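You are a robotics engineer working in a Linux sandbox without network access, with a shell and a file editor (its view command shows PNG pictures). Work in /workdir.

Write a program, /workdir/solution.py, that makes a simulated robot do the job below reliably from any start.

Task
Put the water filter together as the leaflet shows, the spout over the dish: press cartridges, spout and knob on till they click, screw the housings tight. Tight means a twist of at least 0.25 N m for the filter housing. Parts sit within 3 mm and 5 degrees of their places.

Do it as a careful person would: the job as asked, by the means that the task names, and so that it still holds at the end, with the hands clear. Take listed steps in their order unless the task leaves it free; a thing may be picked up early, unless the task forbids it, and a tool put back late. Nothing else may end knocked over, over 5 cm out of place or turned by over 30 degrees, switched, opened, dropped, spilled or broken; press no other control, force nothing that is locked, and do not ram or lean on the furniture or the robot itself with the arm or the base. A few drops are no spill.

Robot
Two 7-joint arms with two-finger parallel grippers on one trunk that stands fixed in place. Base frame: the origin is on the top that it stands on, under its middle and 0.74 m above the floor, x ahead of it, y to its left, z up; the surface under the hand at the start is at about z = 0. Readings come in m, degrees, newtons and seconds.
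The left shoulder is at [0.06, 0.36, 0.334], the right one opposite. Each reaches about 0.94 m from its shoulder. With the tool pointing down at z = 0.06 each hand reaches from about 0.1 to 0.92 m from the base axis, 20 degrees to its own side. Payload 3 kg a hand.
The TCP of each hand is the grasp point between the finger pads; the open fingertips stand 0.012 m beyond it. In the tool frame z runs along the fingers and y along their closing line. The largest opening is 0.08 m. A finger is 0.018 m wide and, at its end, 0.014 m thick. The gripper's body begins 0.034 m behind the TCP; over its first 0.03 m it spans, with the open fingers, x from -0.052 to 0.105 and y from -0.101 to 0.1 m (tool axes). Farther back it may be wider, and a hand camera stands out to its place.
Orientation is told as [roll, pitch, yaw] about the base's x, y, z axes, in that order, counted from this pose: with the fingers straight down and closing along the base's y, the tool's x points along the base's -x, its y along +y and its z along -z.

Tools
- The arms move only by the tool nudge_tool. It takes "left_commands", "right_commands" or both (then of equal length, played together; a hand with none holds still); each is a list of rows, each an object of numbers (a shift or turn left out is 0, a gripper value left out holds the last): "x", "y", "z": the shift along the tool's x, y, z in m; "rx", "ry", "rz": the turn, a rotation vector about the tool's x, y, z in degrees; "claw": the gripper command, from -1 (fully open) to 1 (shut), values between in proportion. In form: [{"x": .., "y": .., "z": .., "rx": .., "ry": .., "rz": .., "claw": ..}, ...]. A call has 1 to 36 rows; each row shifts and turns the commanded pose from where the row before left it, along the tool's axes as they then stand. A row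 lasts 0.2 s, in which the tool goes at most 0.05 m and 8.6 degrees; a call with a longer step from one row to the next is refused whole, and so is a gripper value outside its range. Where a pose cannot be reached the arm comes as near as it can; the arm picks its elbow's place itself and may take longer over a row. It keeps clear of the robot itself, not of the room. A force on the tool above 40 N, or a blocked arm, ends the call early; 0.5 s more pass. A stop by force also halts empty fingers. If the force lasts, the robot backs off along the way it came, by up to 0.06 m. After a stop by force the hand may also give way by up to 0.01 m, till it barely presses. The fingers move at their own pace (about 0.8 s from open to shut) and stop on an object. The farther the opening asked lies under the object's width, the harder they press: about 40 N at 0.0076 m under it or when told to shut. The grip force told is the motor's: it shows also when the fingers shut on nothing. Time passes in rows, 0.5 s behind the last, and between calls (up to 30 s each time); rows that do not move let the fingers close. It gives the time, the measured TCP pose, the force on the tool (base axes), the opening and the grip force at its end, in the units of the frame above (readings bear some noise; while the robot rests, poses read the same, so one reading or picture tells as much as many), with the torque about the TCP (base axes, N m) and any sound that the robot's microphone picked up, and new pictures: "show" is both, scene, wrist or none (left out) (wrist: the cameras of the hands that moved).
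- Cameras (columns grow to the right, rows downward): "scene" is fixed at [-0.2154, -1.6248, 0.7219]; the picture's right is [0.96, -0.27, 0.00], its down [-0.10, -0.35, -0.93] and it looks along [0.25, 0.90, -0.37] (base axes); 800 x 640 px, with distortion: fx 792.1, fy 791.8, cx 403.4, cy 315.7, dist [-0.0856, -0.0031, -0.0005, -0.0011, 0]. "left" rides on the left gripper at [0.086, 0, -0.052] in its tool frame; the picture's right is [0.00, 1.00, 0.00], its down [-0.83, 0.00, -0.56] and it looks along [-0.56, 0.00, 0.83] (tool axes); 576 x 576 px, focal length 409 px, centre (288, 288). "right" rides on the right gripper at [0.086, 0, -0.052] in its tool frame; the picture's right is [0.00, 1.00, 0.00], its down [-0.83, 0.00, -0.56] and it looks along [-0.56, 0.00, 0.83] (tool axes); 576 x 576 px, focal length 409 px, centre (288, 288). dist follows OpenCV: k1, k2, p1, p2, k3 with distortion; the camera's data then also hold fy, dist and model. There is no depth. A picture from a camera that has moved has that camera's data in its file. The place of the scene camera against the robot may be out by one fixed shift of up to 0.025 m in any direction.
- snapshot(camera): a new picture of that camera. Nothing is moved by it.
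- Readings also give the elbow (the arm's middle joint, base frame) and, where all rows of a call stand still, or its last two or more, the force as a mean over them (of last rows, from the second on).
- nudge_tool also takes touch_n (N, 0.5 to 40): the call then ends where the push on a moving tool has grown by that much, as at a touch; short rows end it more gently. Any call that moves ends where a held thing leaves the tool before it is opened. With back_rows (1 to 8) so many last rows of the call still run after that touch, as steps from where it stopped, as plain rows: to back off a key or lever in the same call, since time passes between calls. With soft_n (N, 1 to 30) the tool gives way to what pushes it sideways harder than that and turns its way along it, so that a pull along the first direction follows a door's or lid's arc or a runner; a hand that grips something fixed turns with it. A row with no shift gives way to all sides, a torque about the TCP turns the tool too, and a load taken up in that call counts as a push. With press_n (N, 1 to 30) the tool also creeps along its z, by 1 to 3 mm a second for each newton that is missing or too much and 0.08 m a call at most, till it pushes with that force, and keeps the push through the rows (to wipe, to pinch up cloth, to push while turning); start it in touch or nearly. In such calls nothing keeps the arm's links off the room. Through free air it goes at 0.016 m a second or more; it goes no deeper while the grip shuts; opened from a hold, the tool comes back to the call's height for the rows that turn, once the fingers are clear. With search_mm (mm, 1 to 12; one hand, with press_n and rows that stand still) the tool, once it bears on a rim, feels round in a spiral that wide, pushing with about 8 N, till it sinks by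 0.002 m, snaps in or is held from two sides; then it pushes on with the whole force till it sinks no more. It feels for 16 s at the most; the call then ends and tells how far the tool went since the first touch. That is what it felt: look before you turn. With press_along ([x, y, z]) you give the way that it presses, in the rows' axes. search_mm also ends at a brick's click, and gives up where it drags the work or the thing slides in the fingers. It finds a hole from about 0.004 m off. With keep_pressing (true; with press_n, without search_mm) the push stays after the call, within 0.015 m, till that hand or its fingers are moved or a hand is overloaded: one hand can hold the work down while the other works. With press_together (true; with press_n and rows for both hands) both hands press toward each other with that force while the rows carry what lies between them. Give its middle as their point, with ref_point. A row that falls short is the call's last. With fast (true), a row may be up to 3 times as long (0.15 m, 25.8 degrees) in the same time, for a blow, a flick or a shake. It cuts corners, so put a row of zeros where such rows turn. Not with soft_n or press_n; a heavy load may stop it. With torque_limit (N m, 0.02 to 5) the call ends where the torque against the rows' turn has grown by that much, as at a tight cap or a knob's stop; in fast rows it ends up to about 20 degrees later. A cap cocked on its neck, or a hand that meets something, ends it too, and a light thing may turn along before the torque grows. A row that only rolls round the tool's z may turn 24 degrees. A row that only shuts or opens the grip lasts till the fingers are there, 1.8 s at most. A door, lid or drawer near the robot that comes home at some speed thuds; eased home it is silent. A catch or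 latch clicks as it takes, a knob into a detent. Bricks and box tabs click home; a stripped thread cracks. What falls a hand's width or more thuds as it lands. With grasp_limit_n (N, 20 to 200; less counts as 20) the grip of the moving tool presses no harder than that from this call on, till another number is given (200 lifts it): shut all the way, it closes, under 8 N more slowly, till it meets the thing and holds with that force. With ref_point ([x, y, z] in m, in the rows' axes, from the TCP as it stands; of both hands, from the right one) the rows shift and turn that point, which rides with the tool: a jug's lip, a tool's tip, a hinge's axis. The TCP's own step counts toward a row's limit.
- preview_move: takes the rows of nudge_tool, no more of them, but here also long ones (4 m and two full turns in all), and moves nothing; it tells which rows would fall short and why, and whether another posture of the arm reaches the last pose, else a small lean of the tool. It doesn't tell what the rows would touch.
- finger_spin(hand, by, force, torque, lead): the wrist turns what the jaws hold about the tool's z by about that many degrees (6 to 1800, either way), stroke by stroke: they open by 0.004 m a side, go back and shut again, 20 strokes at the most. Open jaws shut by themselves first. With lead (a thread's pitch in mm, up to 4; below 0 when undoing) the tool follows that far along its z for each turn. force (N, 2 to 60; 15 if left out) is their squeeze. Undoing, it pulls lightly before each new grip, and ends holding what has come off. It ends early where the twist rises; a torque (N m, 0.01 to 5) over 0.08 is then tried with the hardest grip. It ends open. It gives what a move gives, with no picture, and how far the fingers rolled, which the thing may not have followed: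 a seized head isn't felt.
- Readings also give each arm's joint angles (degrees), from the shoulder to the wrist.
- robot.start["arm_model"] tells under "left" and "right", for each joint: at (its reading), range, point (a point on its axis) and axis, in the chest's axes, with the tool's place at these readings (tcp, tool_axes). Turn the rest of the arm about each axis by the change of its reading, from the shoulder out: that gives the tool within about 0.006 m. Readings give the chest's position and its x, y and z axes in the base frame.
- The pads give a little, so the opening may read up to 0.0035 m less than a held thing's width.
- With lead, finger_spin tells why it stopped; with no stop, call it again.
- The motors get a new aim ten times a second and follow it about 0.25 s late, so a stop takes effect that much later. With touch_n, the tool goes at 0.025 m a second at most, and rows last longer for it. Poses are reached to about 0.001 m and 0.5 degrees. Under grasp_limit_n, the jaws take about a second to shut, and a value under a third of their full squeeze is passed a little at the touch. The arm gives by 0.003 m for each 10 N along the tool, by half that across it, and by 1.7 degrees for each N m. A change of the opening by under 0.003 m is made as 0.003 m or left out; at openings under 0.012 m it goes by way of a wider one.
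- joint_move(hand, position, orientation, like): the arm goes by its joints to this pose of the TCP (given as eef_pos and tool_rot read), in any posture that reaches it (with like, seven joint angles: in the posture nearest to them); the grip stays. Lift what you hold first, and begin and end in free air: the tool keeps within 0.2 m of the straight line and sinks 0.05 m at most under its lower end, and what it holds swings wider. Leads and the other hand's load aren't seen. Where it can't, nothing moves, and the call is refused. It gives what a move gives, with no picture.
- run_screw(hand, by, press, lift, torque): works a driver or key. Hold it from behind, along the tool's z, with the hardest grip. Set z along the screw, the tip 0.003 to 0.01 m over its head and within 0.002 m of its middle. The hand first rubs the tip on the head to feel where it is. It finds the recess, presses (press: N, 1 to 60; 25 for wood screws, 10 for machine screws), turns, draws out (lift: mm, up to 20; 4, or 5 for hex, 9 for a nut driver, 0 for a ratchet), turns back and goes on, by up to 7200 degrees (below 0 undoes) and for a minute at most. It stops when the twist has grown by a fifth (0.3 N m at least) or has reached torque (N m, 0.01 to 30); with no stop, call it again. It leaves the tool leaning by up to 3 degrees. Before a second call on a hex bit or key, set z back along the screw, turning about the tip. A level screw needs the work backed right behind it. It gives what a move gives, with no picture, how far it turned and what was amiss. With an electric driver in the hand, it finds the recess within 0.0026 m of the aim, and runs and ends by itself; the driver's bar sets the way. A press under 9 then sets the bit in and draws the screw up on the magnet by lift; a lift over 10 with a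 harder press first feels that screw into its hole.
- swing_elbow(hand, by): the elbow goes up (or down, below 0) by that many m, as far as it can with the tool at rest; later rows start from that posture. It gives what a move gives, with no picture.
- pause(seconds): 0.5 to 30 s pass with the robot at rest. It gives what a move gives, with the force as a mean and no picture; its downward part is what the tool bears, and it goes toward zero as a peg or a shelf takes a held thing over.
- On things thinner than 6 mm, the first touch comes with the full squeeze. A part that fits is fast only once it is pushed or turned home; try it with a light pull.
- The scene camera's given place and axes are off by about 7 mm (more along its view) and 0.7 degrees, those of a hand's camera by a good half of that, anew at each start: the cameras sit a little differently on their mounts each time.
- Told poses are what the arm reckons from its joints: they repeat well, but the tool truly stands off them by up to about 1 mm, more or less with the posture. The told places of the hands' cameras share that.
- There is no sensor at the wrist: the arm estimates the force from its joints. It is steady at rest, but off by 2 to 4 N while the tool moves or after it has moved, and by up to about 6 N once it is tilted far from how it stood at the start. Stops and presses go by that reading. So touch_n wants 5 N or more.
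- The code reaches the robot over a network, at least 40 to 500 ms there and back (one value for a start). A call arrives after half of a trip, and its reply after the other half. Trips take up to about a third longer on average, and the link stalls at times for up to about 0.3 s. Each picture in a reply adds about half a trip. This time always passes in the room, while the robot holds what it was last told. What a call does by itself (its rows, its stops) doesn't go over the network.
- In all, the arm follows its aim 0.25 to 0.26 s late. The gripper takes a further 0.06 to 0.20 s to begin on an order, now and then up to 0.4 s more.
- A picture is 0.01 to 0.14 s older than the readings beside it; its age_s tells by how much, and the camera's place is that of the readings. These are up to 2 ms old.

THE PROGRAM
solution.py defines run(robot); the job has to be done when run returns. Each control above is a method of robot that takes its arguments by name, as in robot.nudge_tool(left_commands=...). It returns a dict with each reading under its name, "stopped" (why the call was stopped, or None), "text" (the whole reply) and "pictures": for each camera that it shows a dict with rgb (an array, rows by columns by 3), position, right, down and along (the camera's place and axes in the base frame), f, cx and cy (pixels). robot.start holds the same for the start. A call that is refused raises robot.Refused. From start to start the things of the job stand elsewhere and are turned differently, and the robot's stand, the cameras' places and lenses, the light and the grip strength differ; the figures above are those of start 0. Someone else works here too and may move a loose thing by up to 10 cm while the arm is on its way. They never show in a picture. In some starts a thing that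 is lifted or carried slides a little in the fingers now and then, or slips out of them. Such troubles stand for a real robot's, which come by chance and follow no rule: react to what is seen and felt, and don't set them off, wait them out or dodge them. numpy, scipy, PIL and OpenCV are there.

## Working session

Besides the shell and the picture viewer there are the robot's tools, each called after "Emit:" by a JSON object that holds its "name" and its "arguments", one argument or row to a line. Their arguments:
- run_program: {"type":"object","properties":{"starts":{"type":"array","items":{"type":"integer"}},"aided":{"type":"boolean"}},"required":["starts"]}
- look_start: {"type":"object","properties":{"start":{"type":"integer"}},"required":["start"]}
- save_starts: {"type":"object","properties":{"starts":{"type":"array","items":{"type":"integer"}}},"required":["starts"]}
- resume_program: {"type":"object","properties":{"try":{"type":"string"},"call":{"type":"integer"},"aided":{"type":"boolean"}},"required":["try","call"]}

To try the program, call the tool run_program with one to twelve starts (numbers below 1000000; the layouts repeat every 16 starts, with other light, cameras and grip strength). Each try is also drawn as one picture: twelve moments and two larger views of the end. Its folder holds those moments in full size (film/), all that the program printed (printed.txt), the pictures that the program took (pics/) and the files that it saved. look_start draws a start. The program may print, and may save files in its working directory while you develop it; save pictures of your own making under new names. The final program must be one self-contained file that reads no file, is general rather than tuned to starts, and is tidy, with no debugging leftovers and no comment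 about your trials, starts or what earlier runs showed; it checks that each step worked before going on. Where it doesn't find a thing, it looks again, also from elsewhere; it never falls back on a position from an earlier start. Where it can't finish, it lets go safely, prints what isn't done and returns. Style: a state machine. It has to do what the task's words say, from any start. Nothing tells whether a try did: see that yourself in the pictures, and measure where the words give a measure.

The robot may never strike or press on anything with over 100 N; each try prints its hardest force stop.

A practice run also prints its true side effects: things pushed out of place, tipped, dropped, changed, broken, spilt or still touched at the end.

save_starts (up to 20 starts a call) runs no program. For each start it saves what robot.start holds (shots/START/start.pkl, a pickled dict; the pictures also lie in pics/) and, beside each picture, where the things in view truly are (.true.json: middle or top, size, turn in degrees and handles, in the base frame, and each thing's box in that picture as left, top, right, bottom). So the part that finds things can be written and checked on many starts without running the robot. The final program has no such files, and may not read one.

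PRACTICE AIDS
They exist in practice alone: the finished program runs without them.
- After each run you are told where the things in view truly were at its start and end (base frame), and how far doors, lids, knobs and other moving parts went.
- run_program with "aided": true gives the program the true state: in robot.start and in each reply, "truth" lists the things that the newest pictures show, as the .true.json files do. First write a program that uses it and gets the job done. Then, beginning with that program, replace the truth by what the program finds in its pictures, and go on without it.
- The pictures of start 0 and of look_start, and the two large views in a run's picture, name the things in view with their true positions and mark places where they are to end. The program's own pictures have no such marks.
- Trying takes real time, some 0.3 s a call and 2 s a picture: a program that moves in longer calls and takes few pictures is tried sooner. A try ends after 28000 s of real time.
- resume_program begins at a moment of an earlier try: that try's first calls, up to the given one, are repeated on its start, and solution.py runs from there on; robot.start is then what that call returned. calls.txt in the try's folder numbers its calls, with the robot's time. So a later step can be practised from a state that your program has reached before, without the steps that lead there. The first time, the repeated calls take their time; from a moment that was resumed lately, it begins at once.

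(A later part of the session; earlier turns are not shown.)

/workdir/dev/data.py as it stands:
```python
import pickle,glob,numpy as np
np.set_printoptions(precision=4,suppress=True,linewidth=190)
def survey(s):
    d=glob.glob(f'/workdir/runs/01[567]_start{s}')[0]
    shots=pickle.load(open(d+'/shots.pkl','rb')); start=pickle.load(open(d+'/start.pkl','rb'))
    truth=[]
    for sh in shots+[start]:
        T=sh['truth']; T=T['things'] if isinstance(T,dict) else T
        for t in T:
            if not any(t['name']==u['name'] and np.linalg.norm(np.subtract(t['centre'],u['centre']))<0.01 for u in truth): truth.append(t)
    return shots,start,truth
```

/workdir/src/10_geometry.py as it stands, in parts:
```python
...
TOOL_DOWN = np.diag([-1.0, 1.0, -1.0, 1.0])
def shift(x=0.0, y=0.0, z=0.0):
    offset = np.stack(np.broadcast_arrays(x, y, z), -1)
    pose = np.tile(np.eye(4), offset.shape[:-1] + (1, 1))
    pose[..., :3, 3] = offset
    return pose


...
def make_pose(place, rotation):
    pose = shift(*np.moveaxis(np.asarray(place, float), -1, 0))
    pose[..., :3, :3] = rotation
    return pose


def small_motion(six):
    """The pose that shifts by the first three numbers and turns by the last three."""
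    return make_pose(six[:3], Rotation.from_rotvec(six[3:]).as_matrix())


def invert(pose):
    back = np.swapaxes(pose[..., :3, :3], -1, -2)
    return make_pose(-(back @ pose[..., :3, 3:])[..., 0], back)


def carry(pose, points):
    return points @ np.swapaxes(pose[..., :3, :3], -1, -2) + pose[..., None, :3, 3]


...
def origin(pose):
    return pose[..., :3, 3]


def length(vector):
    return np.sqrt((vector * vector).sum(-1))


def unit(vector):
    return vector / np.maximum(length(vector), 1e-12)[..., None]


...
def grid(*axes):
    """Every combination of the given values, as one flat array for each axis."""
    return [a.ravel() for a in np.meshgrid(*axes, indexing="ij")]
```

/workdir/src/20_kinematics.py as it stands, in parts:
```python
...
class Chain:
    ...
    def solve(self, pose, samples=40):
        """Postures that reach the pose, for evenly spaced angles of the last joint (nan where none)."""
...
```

View /workdir/v/lay0.png

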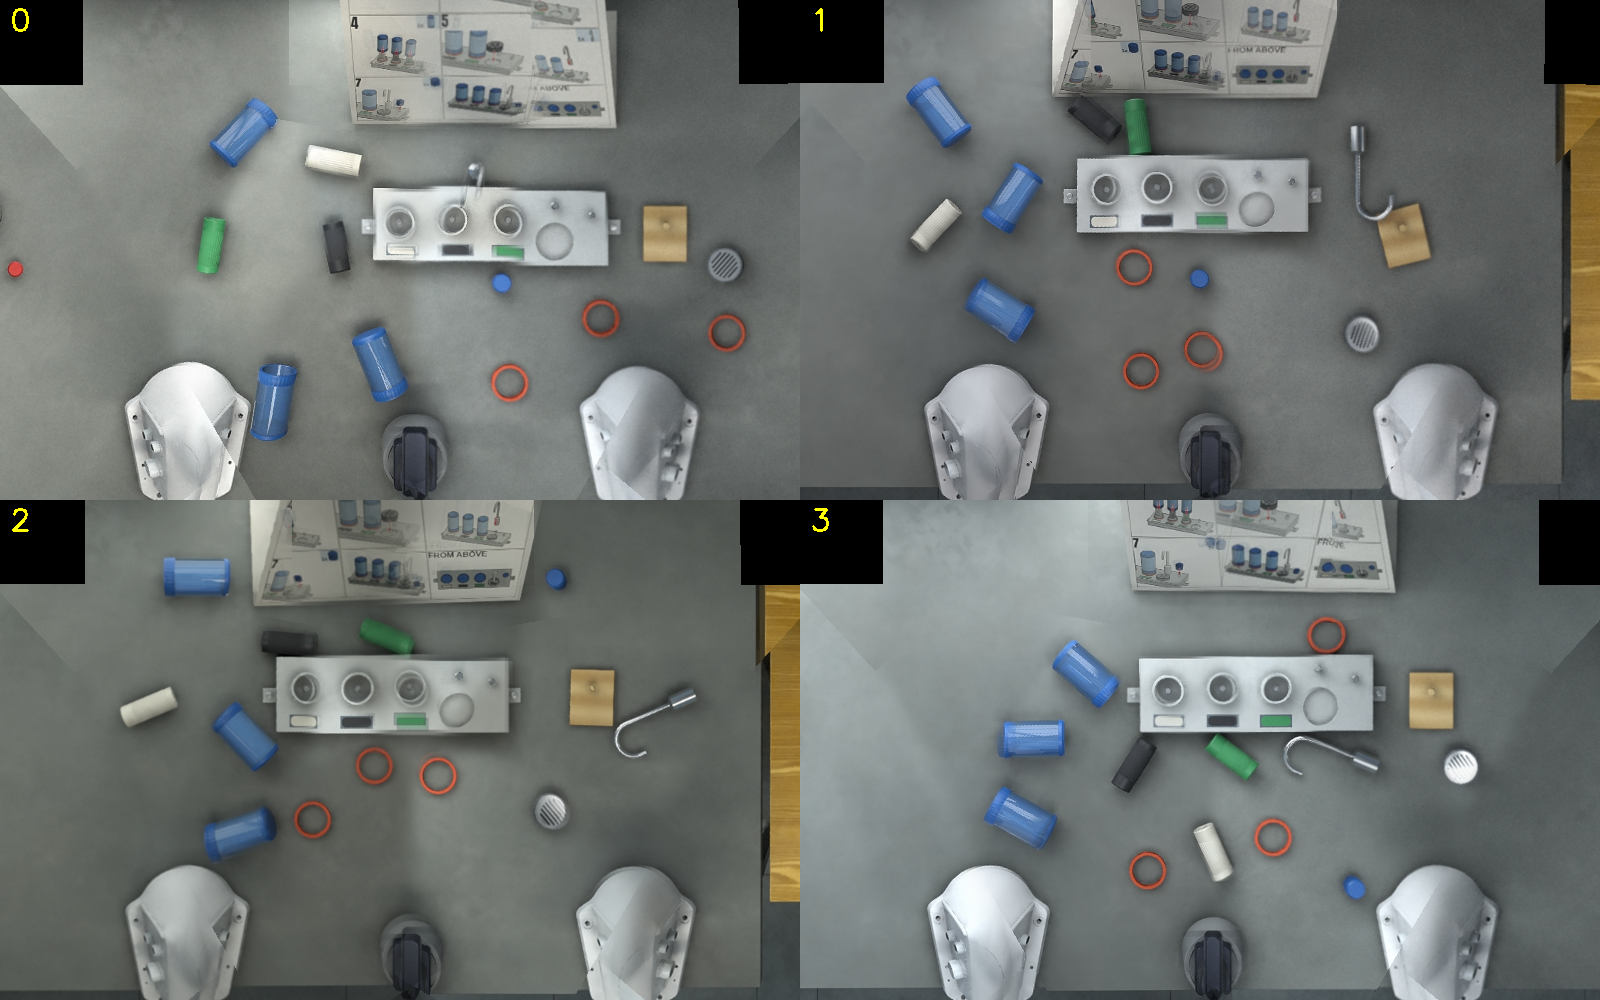

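View /workdir/v/lay1.png

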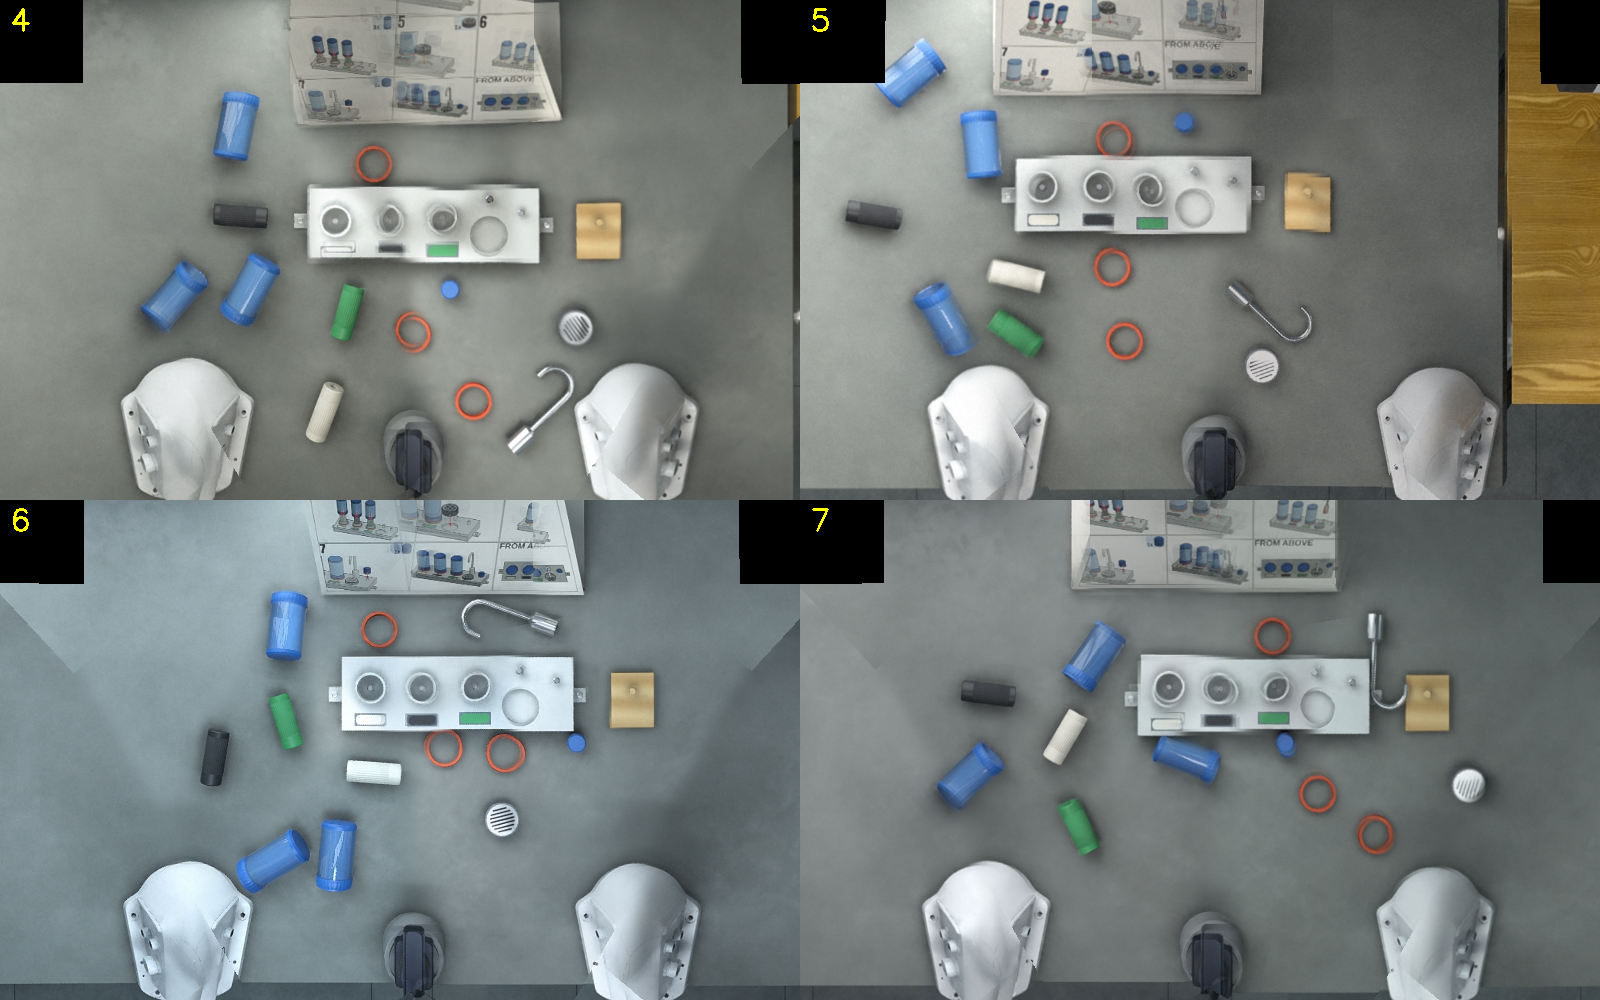

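View /workdir/v/lay2.png

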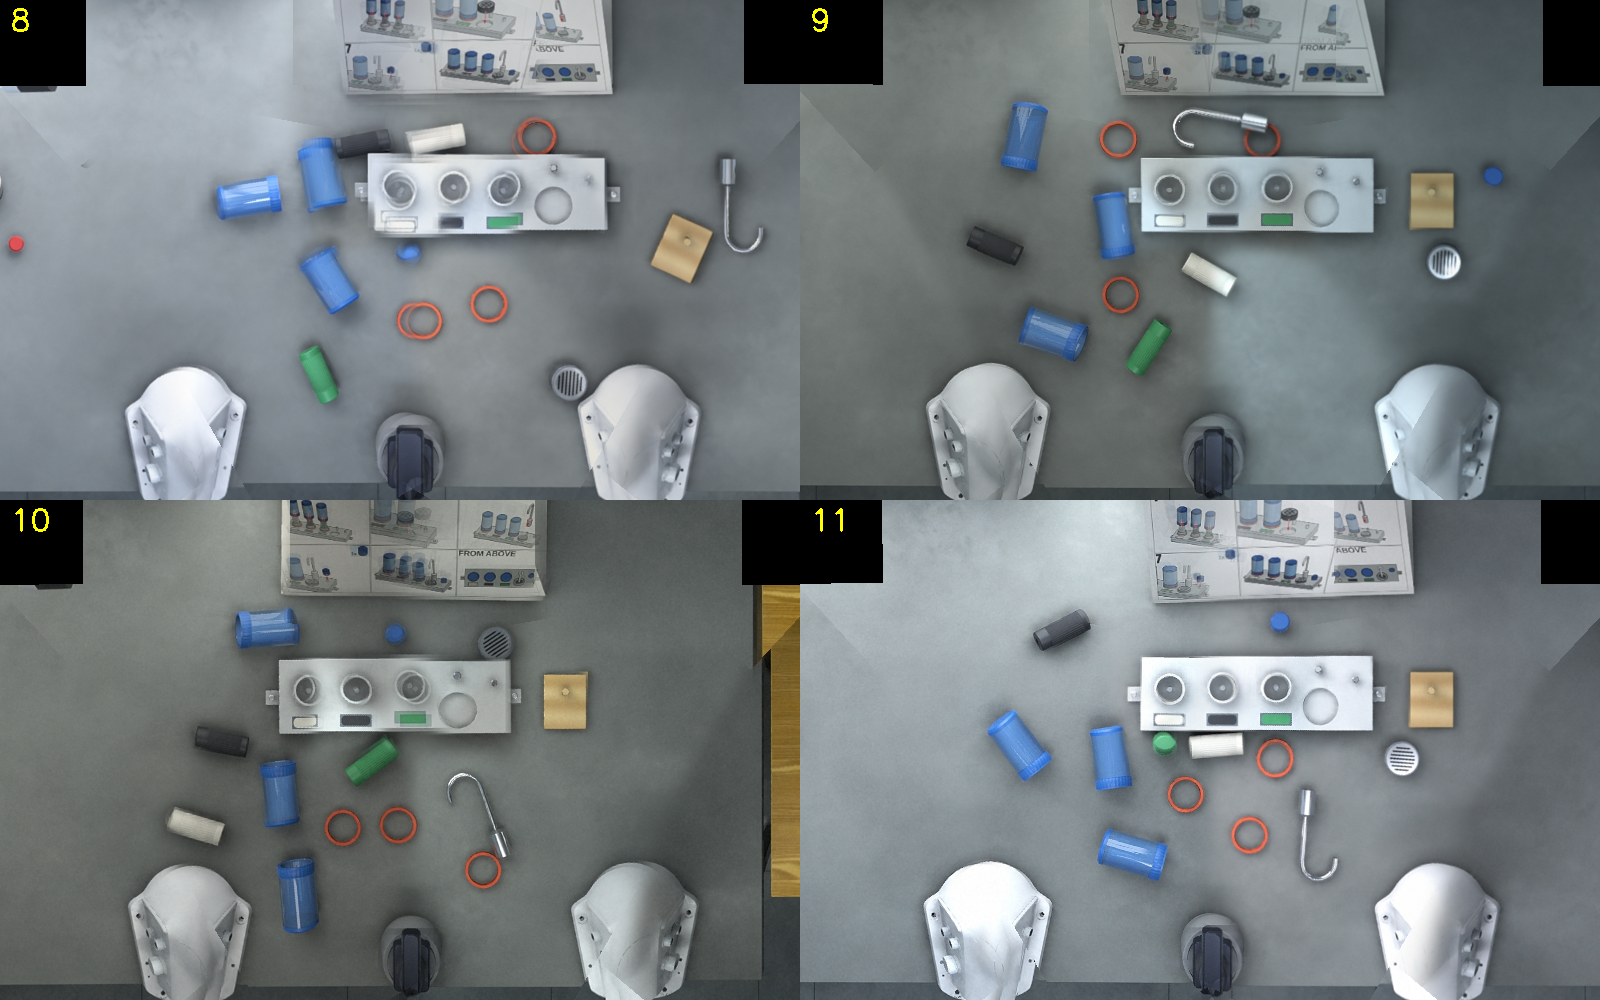

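View /workdir/v/lay3.png

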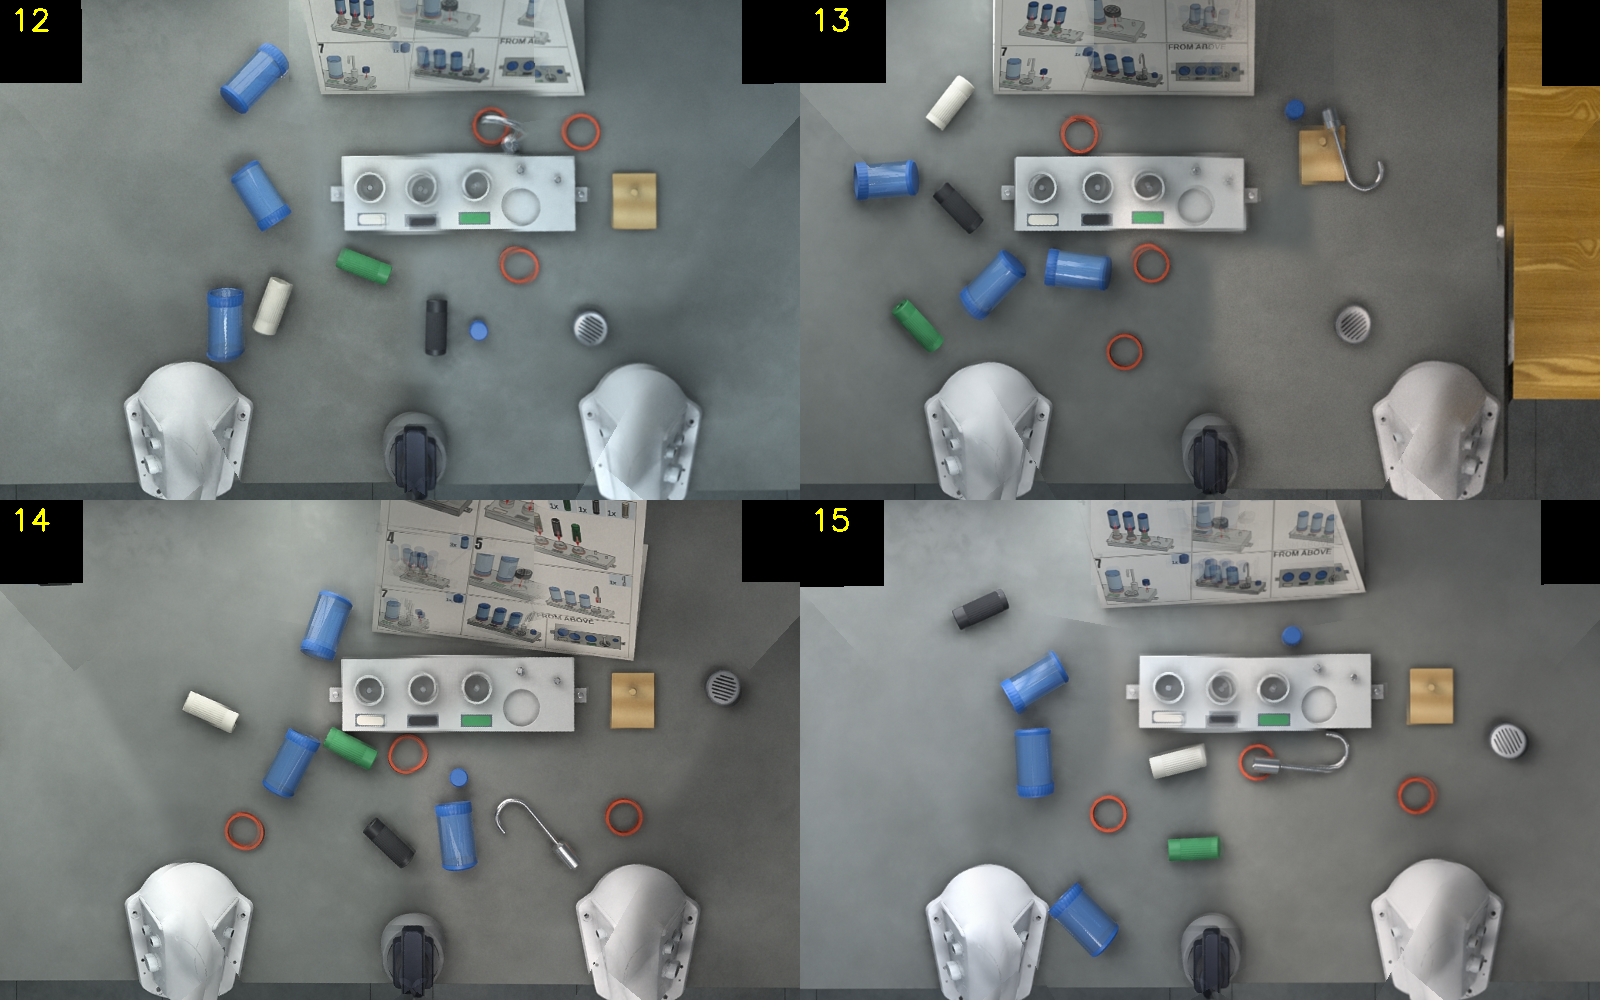

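```bash
cd /workdir
cat > src/00_head.py <<'EOF'
"""Puts a three-stage water filter together with two arms."""
import itertools
import math
from dataclasses import dataclass, field
from functools import cached_property

import cv2
import numpy as np
from scipy.ndimage import map_coordinates
from scipy.spatial import ConvexHull
from scipy.spatial.transform import Rotation
EOF
cat > src/30_solids.py <<'EOF'
# ---------------------------------------------------------------------------
# Convex solids: what the hands keep clear of and what hides things in pictures.
# ---------------------------------------------------------------------------
class Solid:
    def __init__(self, corners, planes=None):
        self.corners = np.asarray(corners, float)
        if planes is None:
            planes = np.unique(ConvexHull(self.corners).equations.round(7), axis=0)
        self.planes = planes
        self.low, self.high = self.corners.min(0), self.corners.max(0)

    def placed(self, pose):
        return Solid(carry(pose, self.corners), self.planes @ invert(pose))

    def distance(self, points):
        """Never more than the true distance; below zero inside."""
        return (points @ self.planes[:, :3].T + self.planes[:, 3]).max(-1)

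    def hides(self, eye, points, slack=0.003):
        rays = points - eye
        rate = rays @ self.planes[:, :3].T
        crossing = -(self.planes[:, :3] @ eye + self.planes[:, 3]) / np.where(np.abs(rate) < 1e-12, 1e-12, rate)
        enters = np.where(rate < 0, crossing, 0).max(1)
        leaves = np.where(rate >= 0, crossing, np.inf).min(1)
        return (enters < leaves) & (enters < 1 - slack / length(rays))


def circle(x, y, z, radius, count=24):
    angle = np.arange(count) * 2 * np.pi / count
    return np.stack([x + radius * np.cos(angle), y + radius * np.sin(angle), np.full(count, float(z))], -1)


def box(xs, ys, zs):
    return Solid(list(itertools.product(xs, ys, zs)))


def post(x, y, bottom, top, radius, sides=16):
    return Solid(np.vstack([circle(x, y, z, radius, sides) for z in (bottom, top)]))


def rod(start, end, radius):
    along = unit(np.subtract(end, start))
    across = unit(np.cross(along, [0.1, 1.0, 0.0]))
    section = circle(0, 0, 0, radius, 8) @ np.array([across, np.cross(along, across), along])
    return Solid(np.vstack([section + start, section + end]))


def clearance(solids, balls, limit=0.03):
    """The gap between the solids and each ball (x, y, z, radius), as far as it is under the limit."""
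    flat = balls.reshape(-1, 4)
    gaps = np.full(len(flat), limit)
    lows, highs = (flat[:, :3] - flat[:, 3:] - limit).T.copy(), (flat[:, :3] + flat[:, 3:] + limit).T.copy()
    least, most = np.nanmin(lows, 1, initial=np.inf), np.nanmax(highs, 1, initial=-np.inf)
    for solid in solids:
        if (least > solid.high).any() or (most < solid.low).any():
            continue
        near = np.flatnonzero((lows[2] < solid.high[2]) & (lows[1] < solid.high[1]) & (highs[1] > solid.low[1]))
        near = near[(lows[0, near] < solid.high[0]) & (highs[0, near] > solid.low[0])]
        gaps[near] = np.minimum(gaps[near], solid.distance(flat[near, :3]) - flat[near, 3])
    return gaps.reshape(balls.shape[:-1])


def balls_at(xs, ys, zs, radius):
    return np.stack(grid(np.atleast_1d(xs), np.atleast_1d(ys), np.atleast_1d(zs), [radius]), -1)


def carry_balls(pose, balls):
    centres = carry(pose, balls[:, :3])
    return np.concatenate([centres, np.broadcast_to(balls[:, 3:], centres.shape[:-1] + (1,))], -1)


FINGER = np.array([(x, y, z) for x in (-0.009, 0.009)
                   for y, z in ((0, 0.012), (0.014, 0.012), (0.015, -0.004), (0.027, -0.034), (0, -0.034))])


def fingers(width):
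    """Both fingers as solids in the tool frame."""
    return [Solid((FINGER + [0, width / 2, 0]) * [1, side, 1]) for side in (1, -1)]
EOF
cat > src/40_vision.py <<'EOF'
# ---------------------------------------------------------------------------
# Pictures, and fitting the outlines of known shapes to their edges.
# ---------------------------------------------------------------------------
class Camera:
    """A hand's camera; error is its true pose as seen from its told one."""

    MOUNT = make_pose([0.086, 0, -0.052], np.array([[0, 1, 0], [-0.8264, 0, -0.563], [-0.563, 0, 0.8264]]).T)

    def __init__(self):
        self.error = np.eye(4)


class View:
    """One picture of a hand's camera."""

    def __init__(self, picture, camera, tool, width):
        axes = np.array([picture["right"], picture["down"], picture["along"]]).T
        self.told = make_pose(picture["position"], Rotation.from_matrix(axes).as_matrix())
        self.camera, self.tool = camera, tool
        self.focal, self.centre = picture["f"], np.array([picture["cx"], picture["cy"]]) - 0.5
        self.rgb = np.asarray(picture["rgb"], np.uint8)
        self.size = np.array(self.rgb.shape[1::-1])
        self.fingers = [finger.placed(tool) for finger in fingers(width)]

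    @property
    def pose(self):
        return self.told @ self.camera.error

    def project(self, points):
        local = carry(invert(self.pose), points)
        return local[..., :2] / np.maximum(local[..., 2:], 1e-3) * self.focal + self.centre

    def shows(self, points, solids):
        """Which points lie in the picture with nothing in front of them."""
        pixels, eye = self.project(points), origin(self.pose)
        shown = ((pixels > 3) & (pixels < self.size - 4)).all(-1)
        low, high = np.minimum(points.min(0), eye), np.maximum(points.max(0), eye)
        for solid in solids:
            if (solid.low < high).all() and (solid.high > low).all():
                shown &= ~solid.hides(eye, points)
        return shown & (sample(self.finger_mask, pixels) < 0.5)

    def paint(self, solids, margin=0):
        """A mask of the pixels that the solids cover."""
        mask = np.zeros(self.rgb.shape[:2], np.uint8)
        for solid in solids:
            if (carry(invert(self.pose), solid.corners)[:, 2] > 0.005).any():
                corners = np.clip(self.project(solid.corners), -3e4, 3e4)
                cv2.fillConvexPoly(mask, cv2.convexHull(np.round(corners).astype(np.int32)), 1)
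        return cv2.dilate(mask, np.ones((2 * margin + 1,) * 2, np.uint8))

    @property
    def finger_mask(self):
        return self.paint(self.fingers, 10)

    @cached_property
    def balanced(self):
        """The picture with the colour cast taken out, judged by its nearly grey pixels."""
        rgb = self.rgb.astype(np.float32)
        pixels = rgb[::6, ::6].reshape(-1, 3) + 1
        grey = pixels[(pixels.min(1) > 0.72 * pixels.max(1)) & (pixels.max(1) < 245) & (pixels.min(1) > 25)]
        cast = np.median(grey / grey.mean(1, keepdims=True), 0) if len(grey) > 50 else np.ones(3)
        return cv2.GaussianBlur(rgb / cast.astype(np.float32), (0, 0), 0.7)

    def channel(self, mix):
        return self.balanced @ np.float32(mix)


def sample(image, pixels):
    return map_coordinates(image, [pixels[..., 1], pixels[..., 0]], order=1, mode="nearest", output=np.float32)


def trace(corners, spacing, closed=True):
    """Points and directions along a polygon."""
    corners = np.asarray(corners, float)
    corners = np.vstack([corners, corners[:1]]) if closed else corners
    sides = np.diff(corners, axis=0)
    ends = np.concatenate([[0], np.cumsum(length(sides))])
    count = max(4, round(ends[-1] / spacing))
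    marks = (np.arange(count) + 0.5) * ends[-1] / count
    index = np.searchsorted(ends, marks) - 1
    return corners[index] + unit(sides)[index] * (marks - ends[index])[:, None], unit(sides)[index]


def joined(traces):
    return tuple(np.vstack(column) for column in zip(*traces))


@dataclass
class Edges:
    """Where the edges of a picture lie against the expected outline."""
    points: np.ndarray
    pulls: np.ndarray
    offsets: np.ndarray
    found: np.ndarray

    def rows(self, frame):
        """How the offsets depend on a small motion of the points, given in the frame's axes."""
        pulls = self.pulls @ frame[:3, :3]
        return np.hstack([pulls, np.cross(carry(invert(frame), self.points), pulls)])

    def weights(self, reach):
        return self.found / (1 + (self.offsets / max(0.6, reach / 4)) ** 2)


def find_edges(view, shape, pose, solids, reach):
    """Searches across the shape's outline, up to reach pixels to either side."""
    points, directions = shape.outline(view, pose)
    shown = view.shows(points, solids)
    points, directions = points[shown], directions[shown]
    pixels = view.project(points)
    normals = unit(view.project(points + 1e-4 * directions) - pixels)[:, ::-1] * [1, -1]
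    steps = np.arange(-reach - 1.5, reach + 1.6, 0.5)
    along = normals[:, ::-1] * [1, -1]
    across = pixels[:, None] + normals[:, None] * steps[:, None]
    image = view.channel(shape.mix)
    profiles = sum(sample(image, across + side * along[:, None]) for side in (-1.5, 0, 1.5)) / 3
    fall, steps = profiles[:, :-4] - profiles[:, 4:], steps[2:-2]
    fall = fall if shape.signed else np.abs(fall)
    best = (fall * (1 - 0.4 * (steps / steps[-1]) ** 2)).argmax(1)
    peak = fall[np.arange(len(best)), best]
    shares = np.maximum(fall - 0.7 * peak[:, None], 0) * (np.abs(steps - steps[best, None]) < 1.6)
    offsets = (shares * steps).sum(1) / (shares.sum(1) + 1e-9)
    found = np.clip(peak / shape.contrast - 0.5, 0, 1) * (best > 0) * (best < len(steps) - 1)
    pulls = np.stack([((view.project(points + 1e-5 * axis) - pixels) * normals).sum(1) / 1e-5
                      for axis in np.eye(3)], -1)
    return Edges(points, pulls, offsets, found)


def fit(shape, pose, views, solids, freedom, frame=None, search=0.006):
    """Moves the shape onto its edges in the views.

    Freedom tells how far it may shift (m) and turn (rad) along the axes of the frame.
    Returns the pose and the share of the outline in view that is borne out by edges.
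    """
    frame = shift(*carry(pose, shape.middle[None])[0]) if frame is None else frame
    motion, stiffness = np.zeros(6), np.diag(1 / np.square(freedom))
    for share in (1, 0.7, 0.5, 0.3, 0.2, 0.1, 0.1):
        now = frame @ small_motion(motion) @ invert(frame) @ pose
        matrix, pull, borne, total = stiffness.copy(), -stiffness @ motion, 0, 0
        for view in views:
            scale = view.focal / length(origin(now) - origin(view.pose))
            reach = max(2.0, share * search * scale)
            edges = find_edges(view, shape, now, solids, reach)
            rows, weights = edges.rows(frame), edges.weights(reach) / 4
            matrix += rows.T @ (rows * weights[:, None])
            pull += rows.T @ (edges.offsets * weights)
            borne += (edges.found * (np.abs(edges.offsets) < max(1.2, 0.0006 * scale))).sum()
            total += len(edges.points)
        motion += np.linalg.solve(matrix, pull)
    return frame @ small_motion(motion) @ invert(frame) @ pose, borne / max(total, 20)
EOF
cat > src/45_shapes.py <<'EOF'
# ---------------------------------------------------------------------------
# The things on the table.
# ---------------------------------------------------------------------------
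GREY = (1 / 3, 1 / 3, 1 / 3)
DECK = 0.030
NECKS = [(0.008, y) for y in (0.140, 0.055, -0.030)]
LABELS = [(-0.041, y) for _, y in NECKS]
RECESS, SPOUT_POST, KNOB_POST = (-0.021, -0.102), (0.034, -0.102), (0.020, -0.158)
NECK_TOP = 0.0525


def rectangle(x, y, z, half_x, half_y):
    return [(x + i * half_x, y + j * half_y, z) for i, j in ((-1, -1), (1, -1), (1, 1), (-1, 1))]


class Fixture:
    """A shape whose outline is a fixed set of lines."""
    mix, signed, contrast = GREY, False, 10

    def __init__(self, solids, lines):
        self.solids, self.lines = solids, joined(lines)
        self.middle = self.lines[0].mean(0)

    def outline(self, view, pose):
        return carry(pose, self.lines[0]), self.lines[1] @ pose[:3, :3].T


BASE = Fixture(
    [box((-0.058, 0.058), (-0.185, 0.185), (0, DECK)), box((-0.013, 0.013), (-0.208, 0.208), (0, 0.007)),
     post(*SPOUT_POST, DECK, 0.0503, 0.006), post(*KNOB_POST, DECK, 0.044, 0.005)]
    + [post(*neck, DECK, NECK_TOP, 0.0235) for neck in NECKS],
    [trace(rectangle(0, 0, DECK, 0.058, 0.185), 0.008), trace(circle(*RECESS, DECK, 0.0293, 72), 0.006)]
    + [trace(rectangle(*label, DECK, 0.0097, 0.025), 0.006) for label in LABELS]
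    + [trace(circle(*neck, NECK_TOP, 0.020, 72), 0.005) for neck in NECKS])
EOF
cat > dev/lib.py <<'EOF'
import sys,glob,os
sys.path.insert(0,'/workdir/dev')
from data import *
for f in sorted(glob.glob('/workdir/src/*.py')): exec(compile(open(f).read(),f,'exec'))
def tool_of(st,h): return make_pose(st[h+'_eef_pos'],Rotation.from_euler('xyz',st[h+'_tool_rot'],degrees=True).as_matrix())@TOOL_DOWN
def views_of(shots,cams=None):
    cams=cams or {'left':Camera(),'right':Camera()}; out=[]
    for sh in shots:
        h,p=next(iter(sh['pictures'].items())); v=View(p,cams[h],tool_of(sh['state'],h),sh['state'][h+'_width']); v.hand=h; out.append(v)
    return out,cams
def crop(v,c,half,scale,pts=(),cols=((0,0,255),(0,255,255),(0,255,0),(255,0,255))):
    u=v.project(np.array([c],float))[0]; M=np.array([[-scale,0,(u[0]+half)*scale],[0,-scale,(u[1]+half)*scale]])
    im=cv2.warpAffine(v.rgb[...,::-1].copy(),M,(int(2*half*scale),)*2,flags=cv2.INTER_CUBIC)
    for P,col in zip(pts,cols):
        if len(P):
            for q in v.project(P)@M[:,:2].T+M[:,2]:
                if np.abs(q).max()<1e4: cv2.circle(im,tuple(np.round(q*16).astype(int)),10,col,-1,cv2.LINE_AA,4)
    return im
def tile(ims,cols,out='/workdir/v/a.png'):
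    H=max(a.shape[0] for a in ims);W=max(a.shape[1] for a in ims); o=np.zeros((H*((len(ims)+cols-1)//cols),W*cols,3),np.uint8)
    for i,a in enumerate(ims):
        if a.ndim==2: a=cv2.cvtColor(np.clip(a*255,0,255).astype(np.uint8),cv2.COLOR_GRAY2BGR)
        o[i//cols*H:i//cols*H+a.shape[0],i%cols*W:i%cols*W+a.shape[1]]=a
    cv2.imwrite(out,o)
EOF
cat > /tmp/t.py <<'EOF'
exec(open('/workdir/dev/lib.py').read())
ims=[]
for s in (16,24,27,30):
    shots,start,truth=survey(s); vs,cams=views_of(shots)
    for v in (vs[4],vs[11]):
        im=v.rgb[...,::-1].copy(); m=v.finger_mask; im[(m-cv2.erode(m,None))>0]=(0,0,255); ims.append(im[::-1,::-1][:330].copy())
tile(ims,3)
EOF
python3 /tmp/t.py
```

```text
(no output)
```

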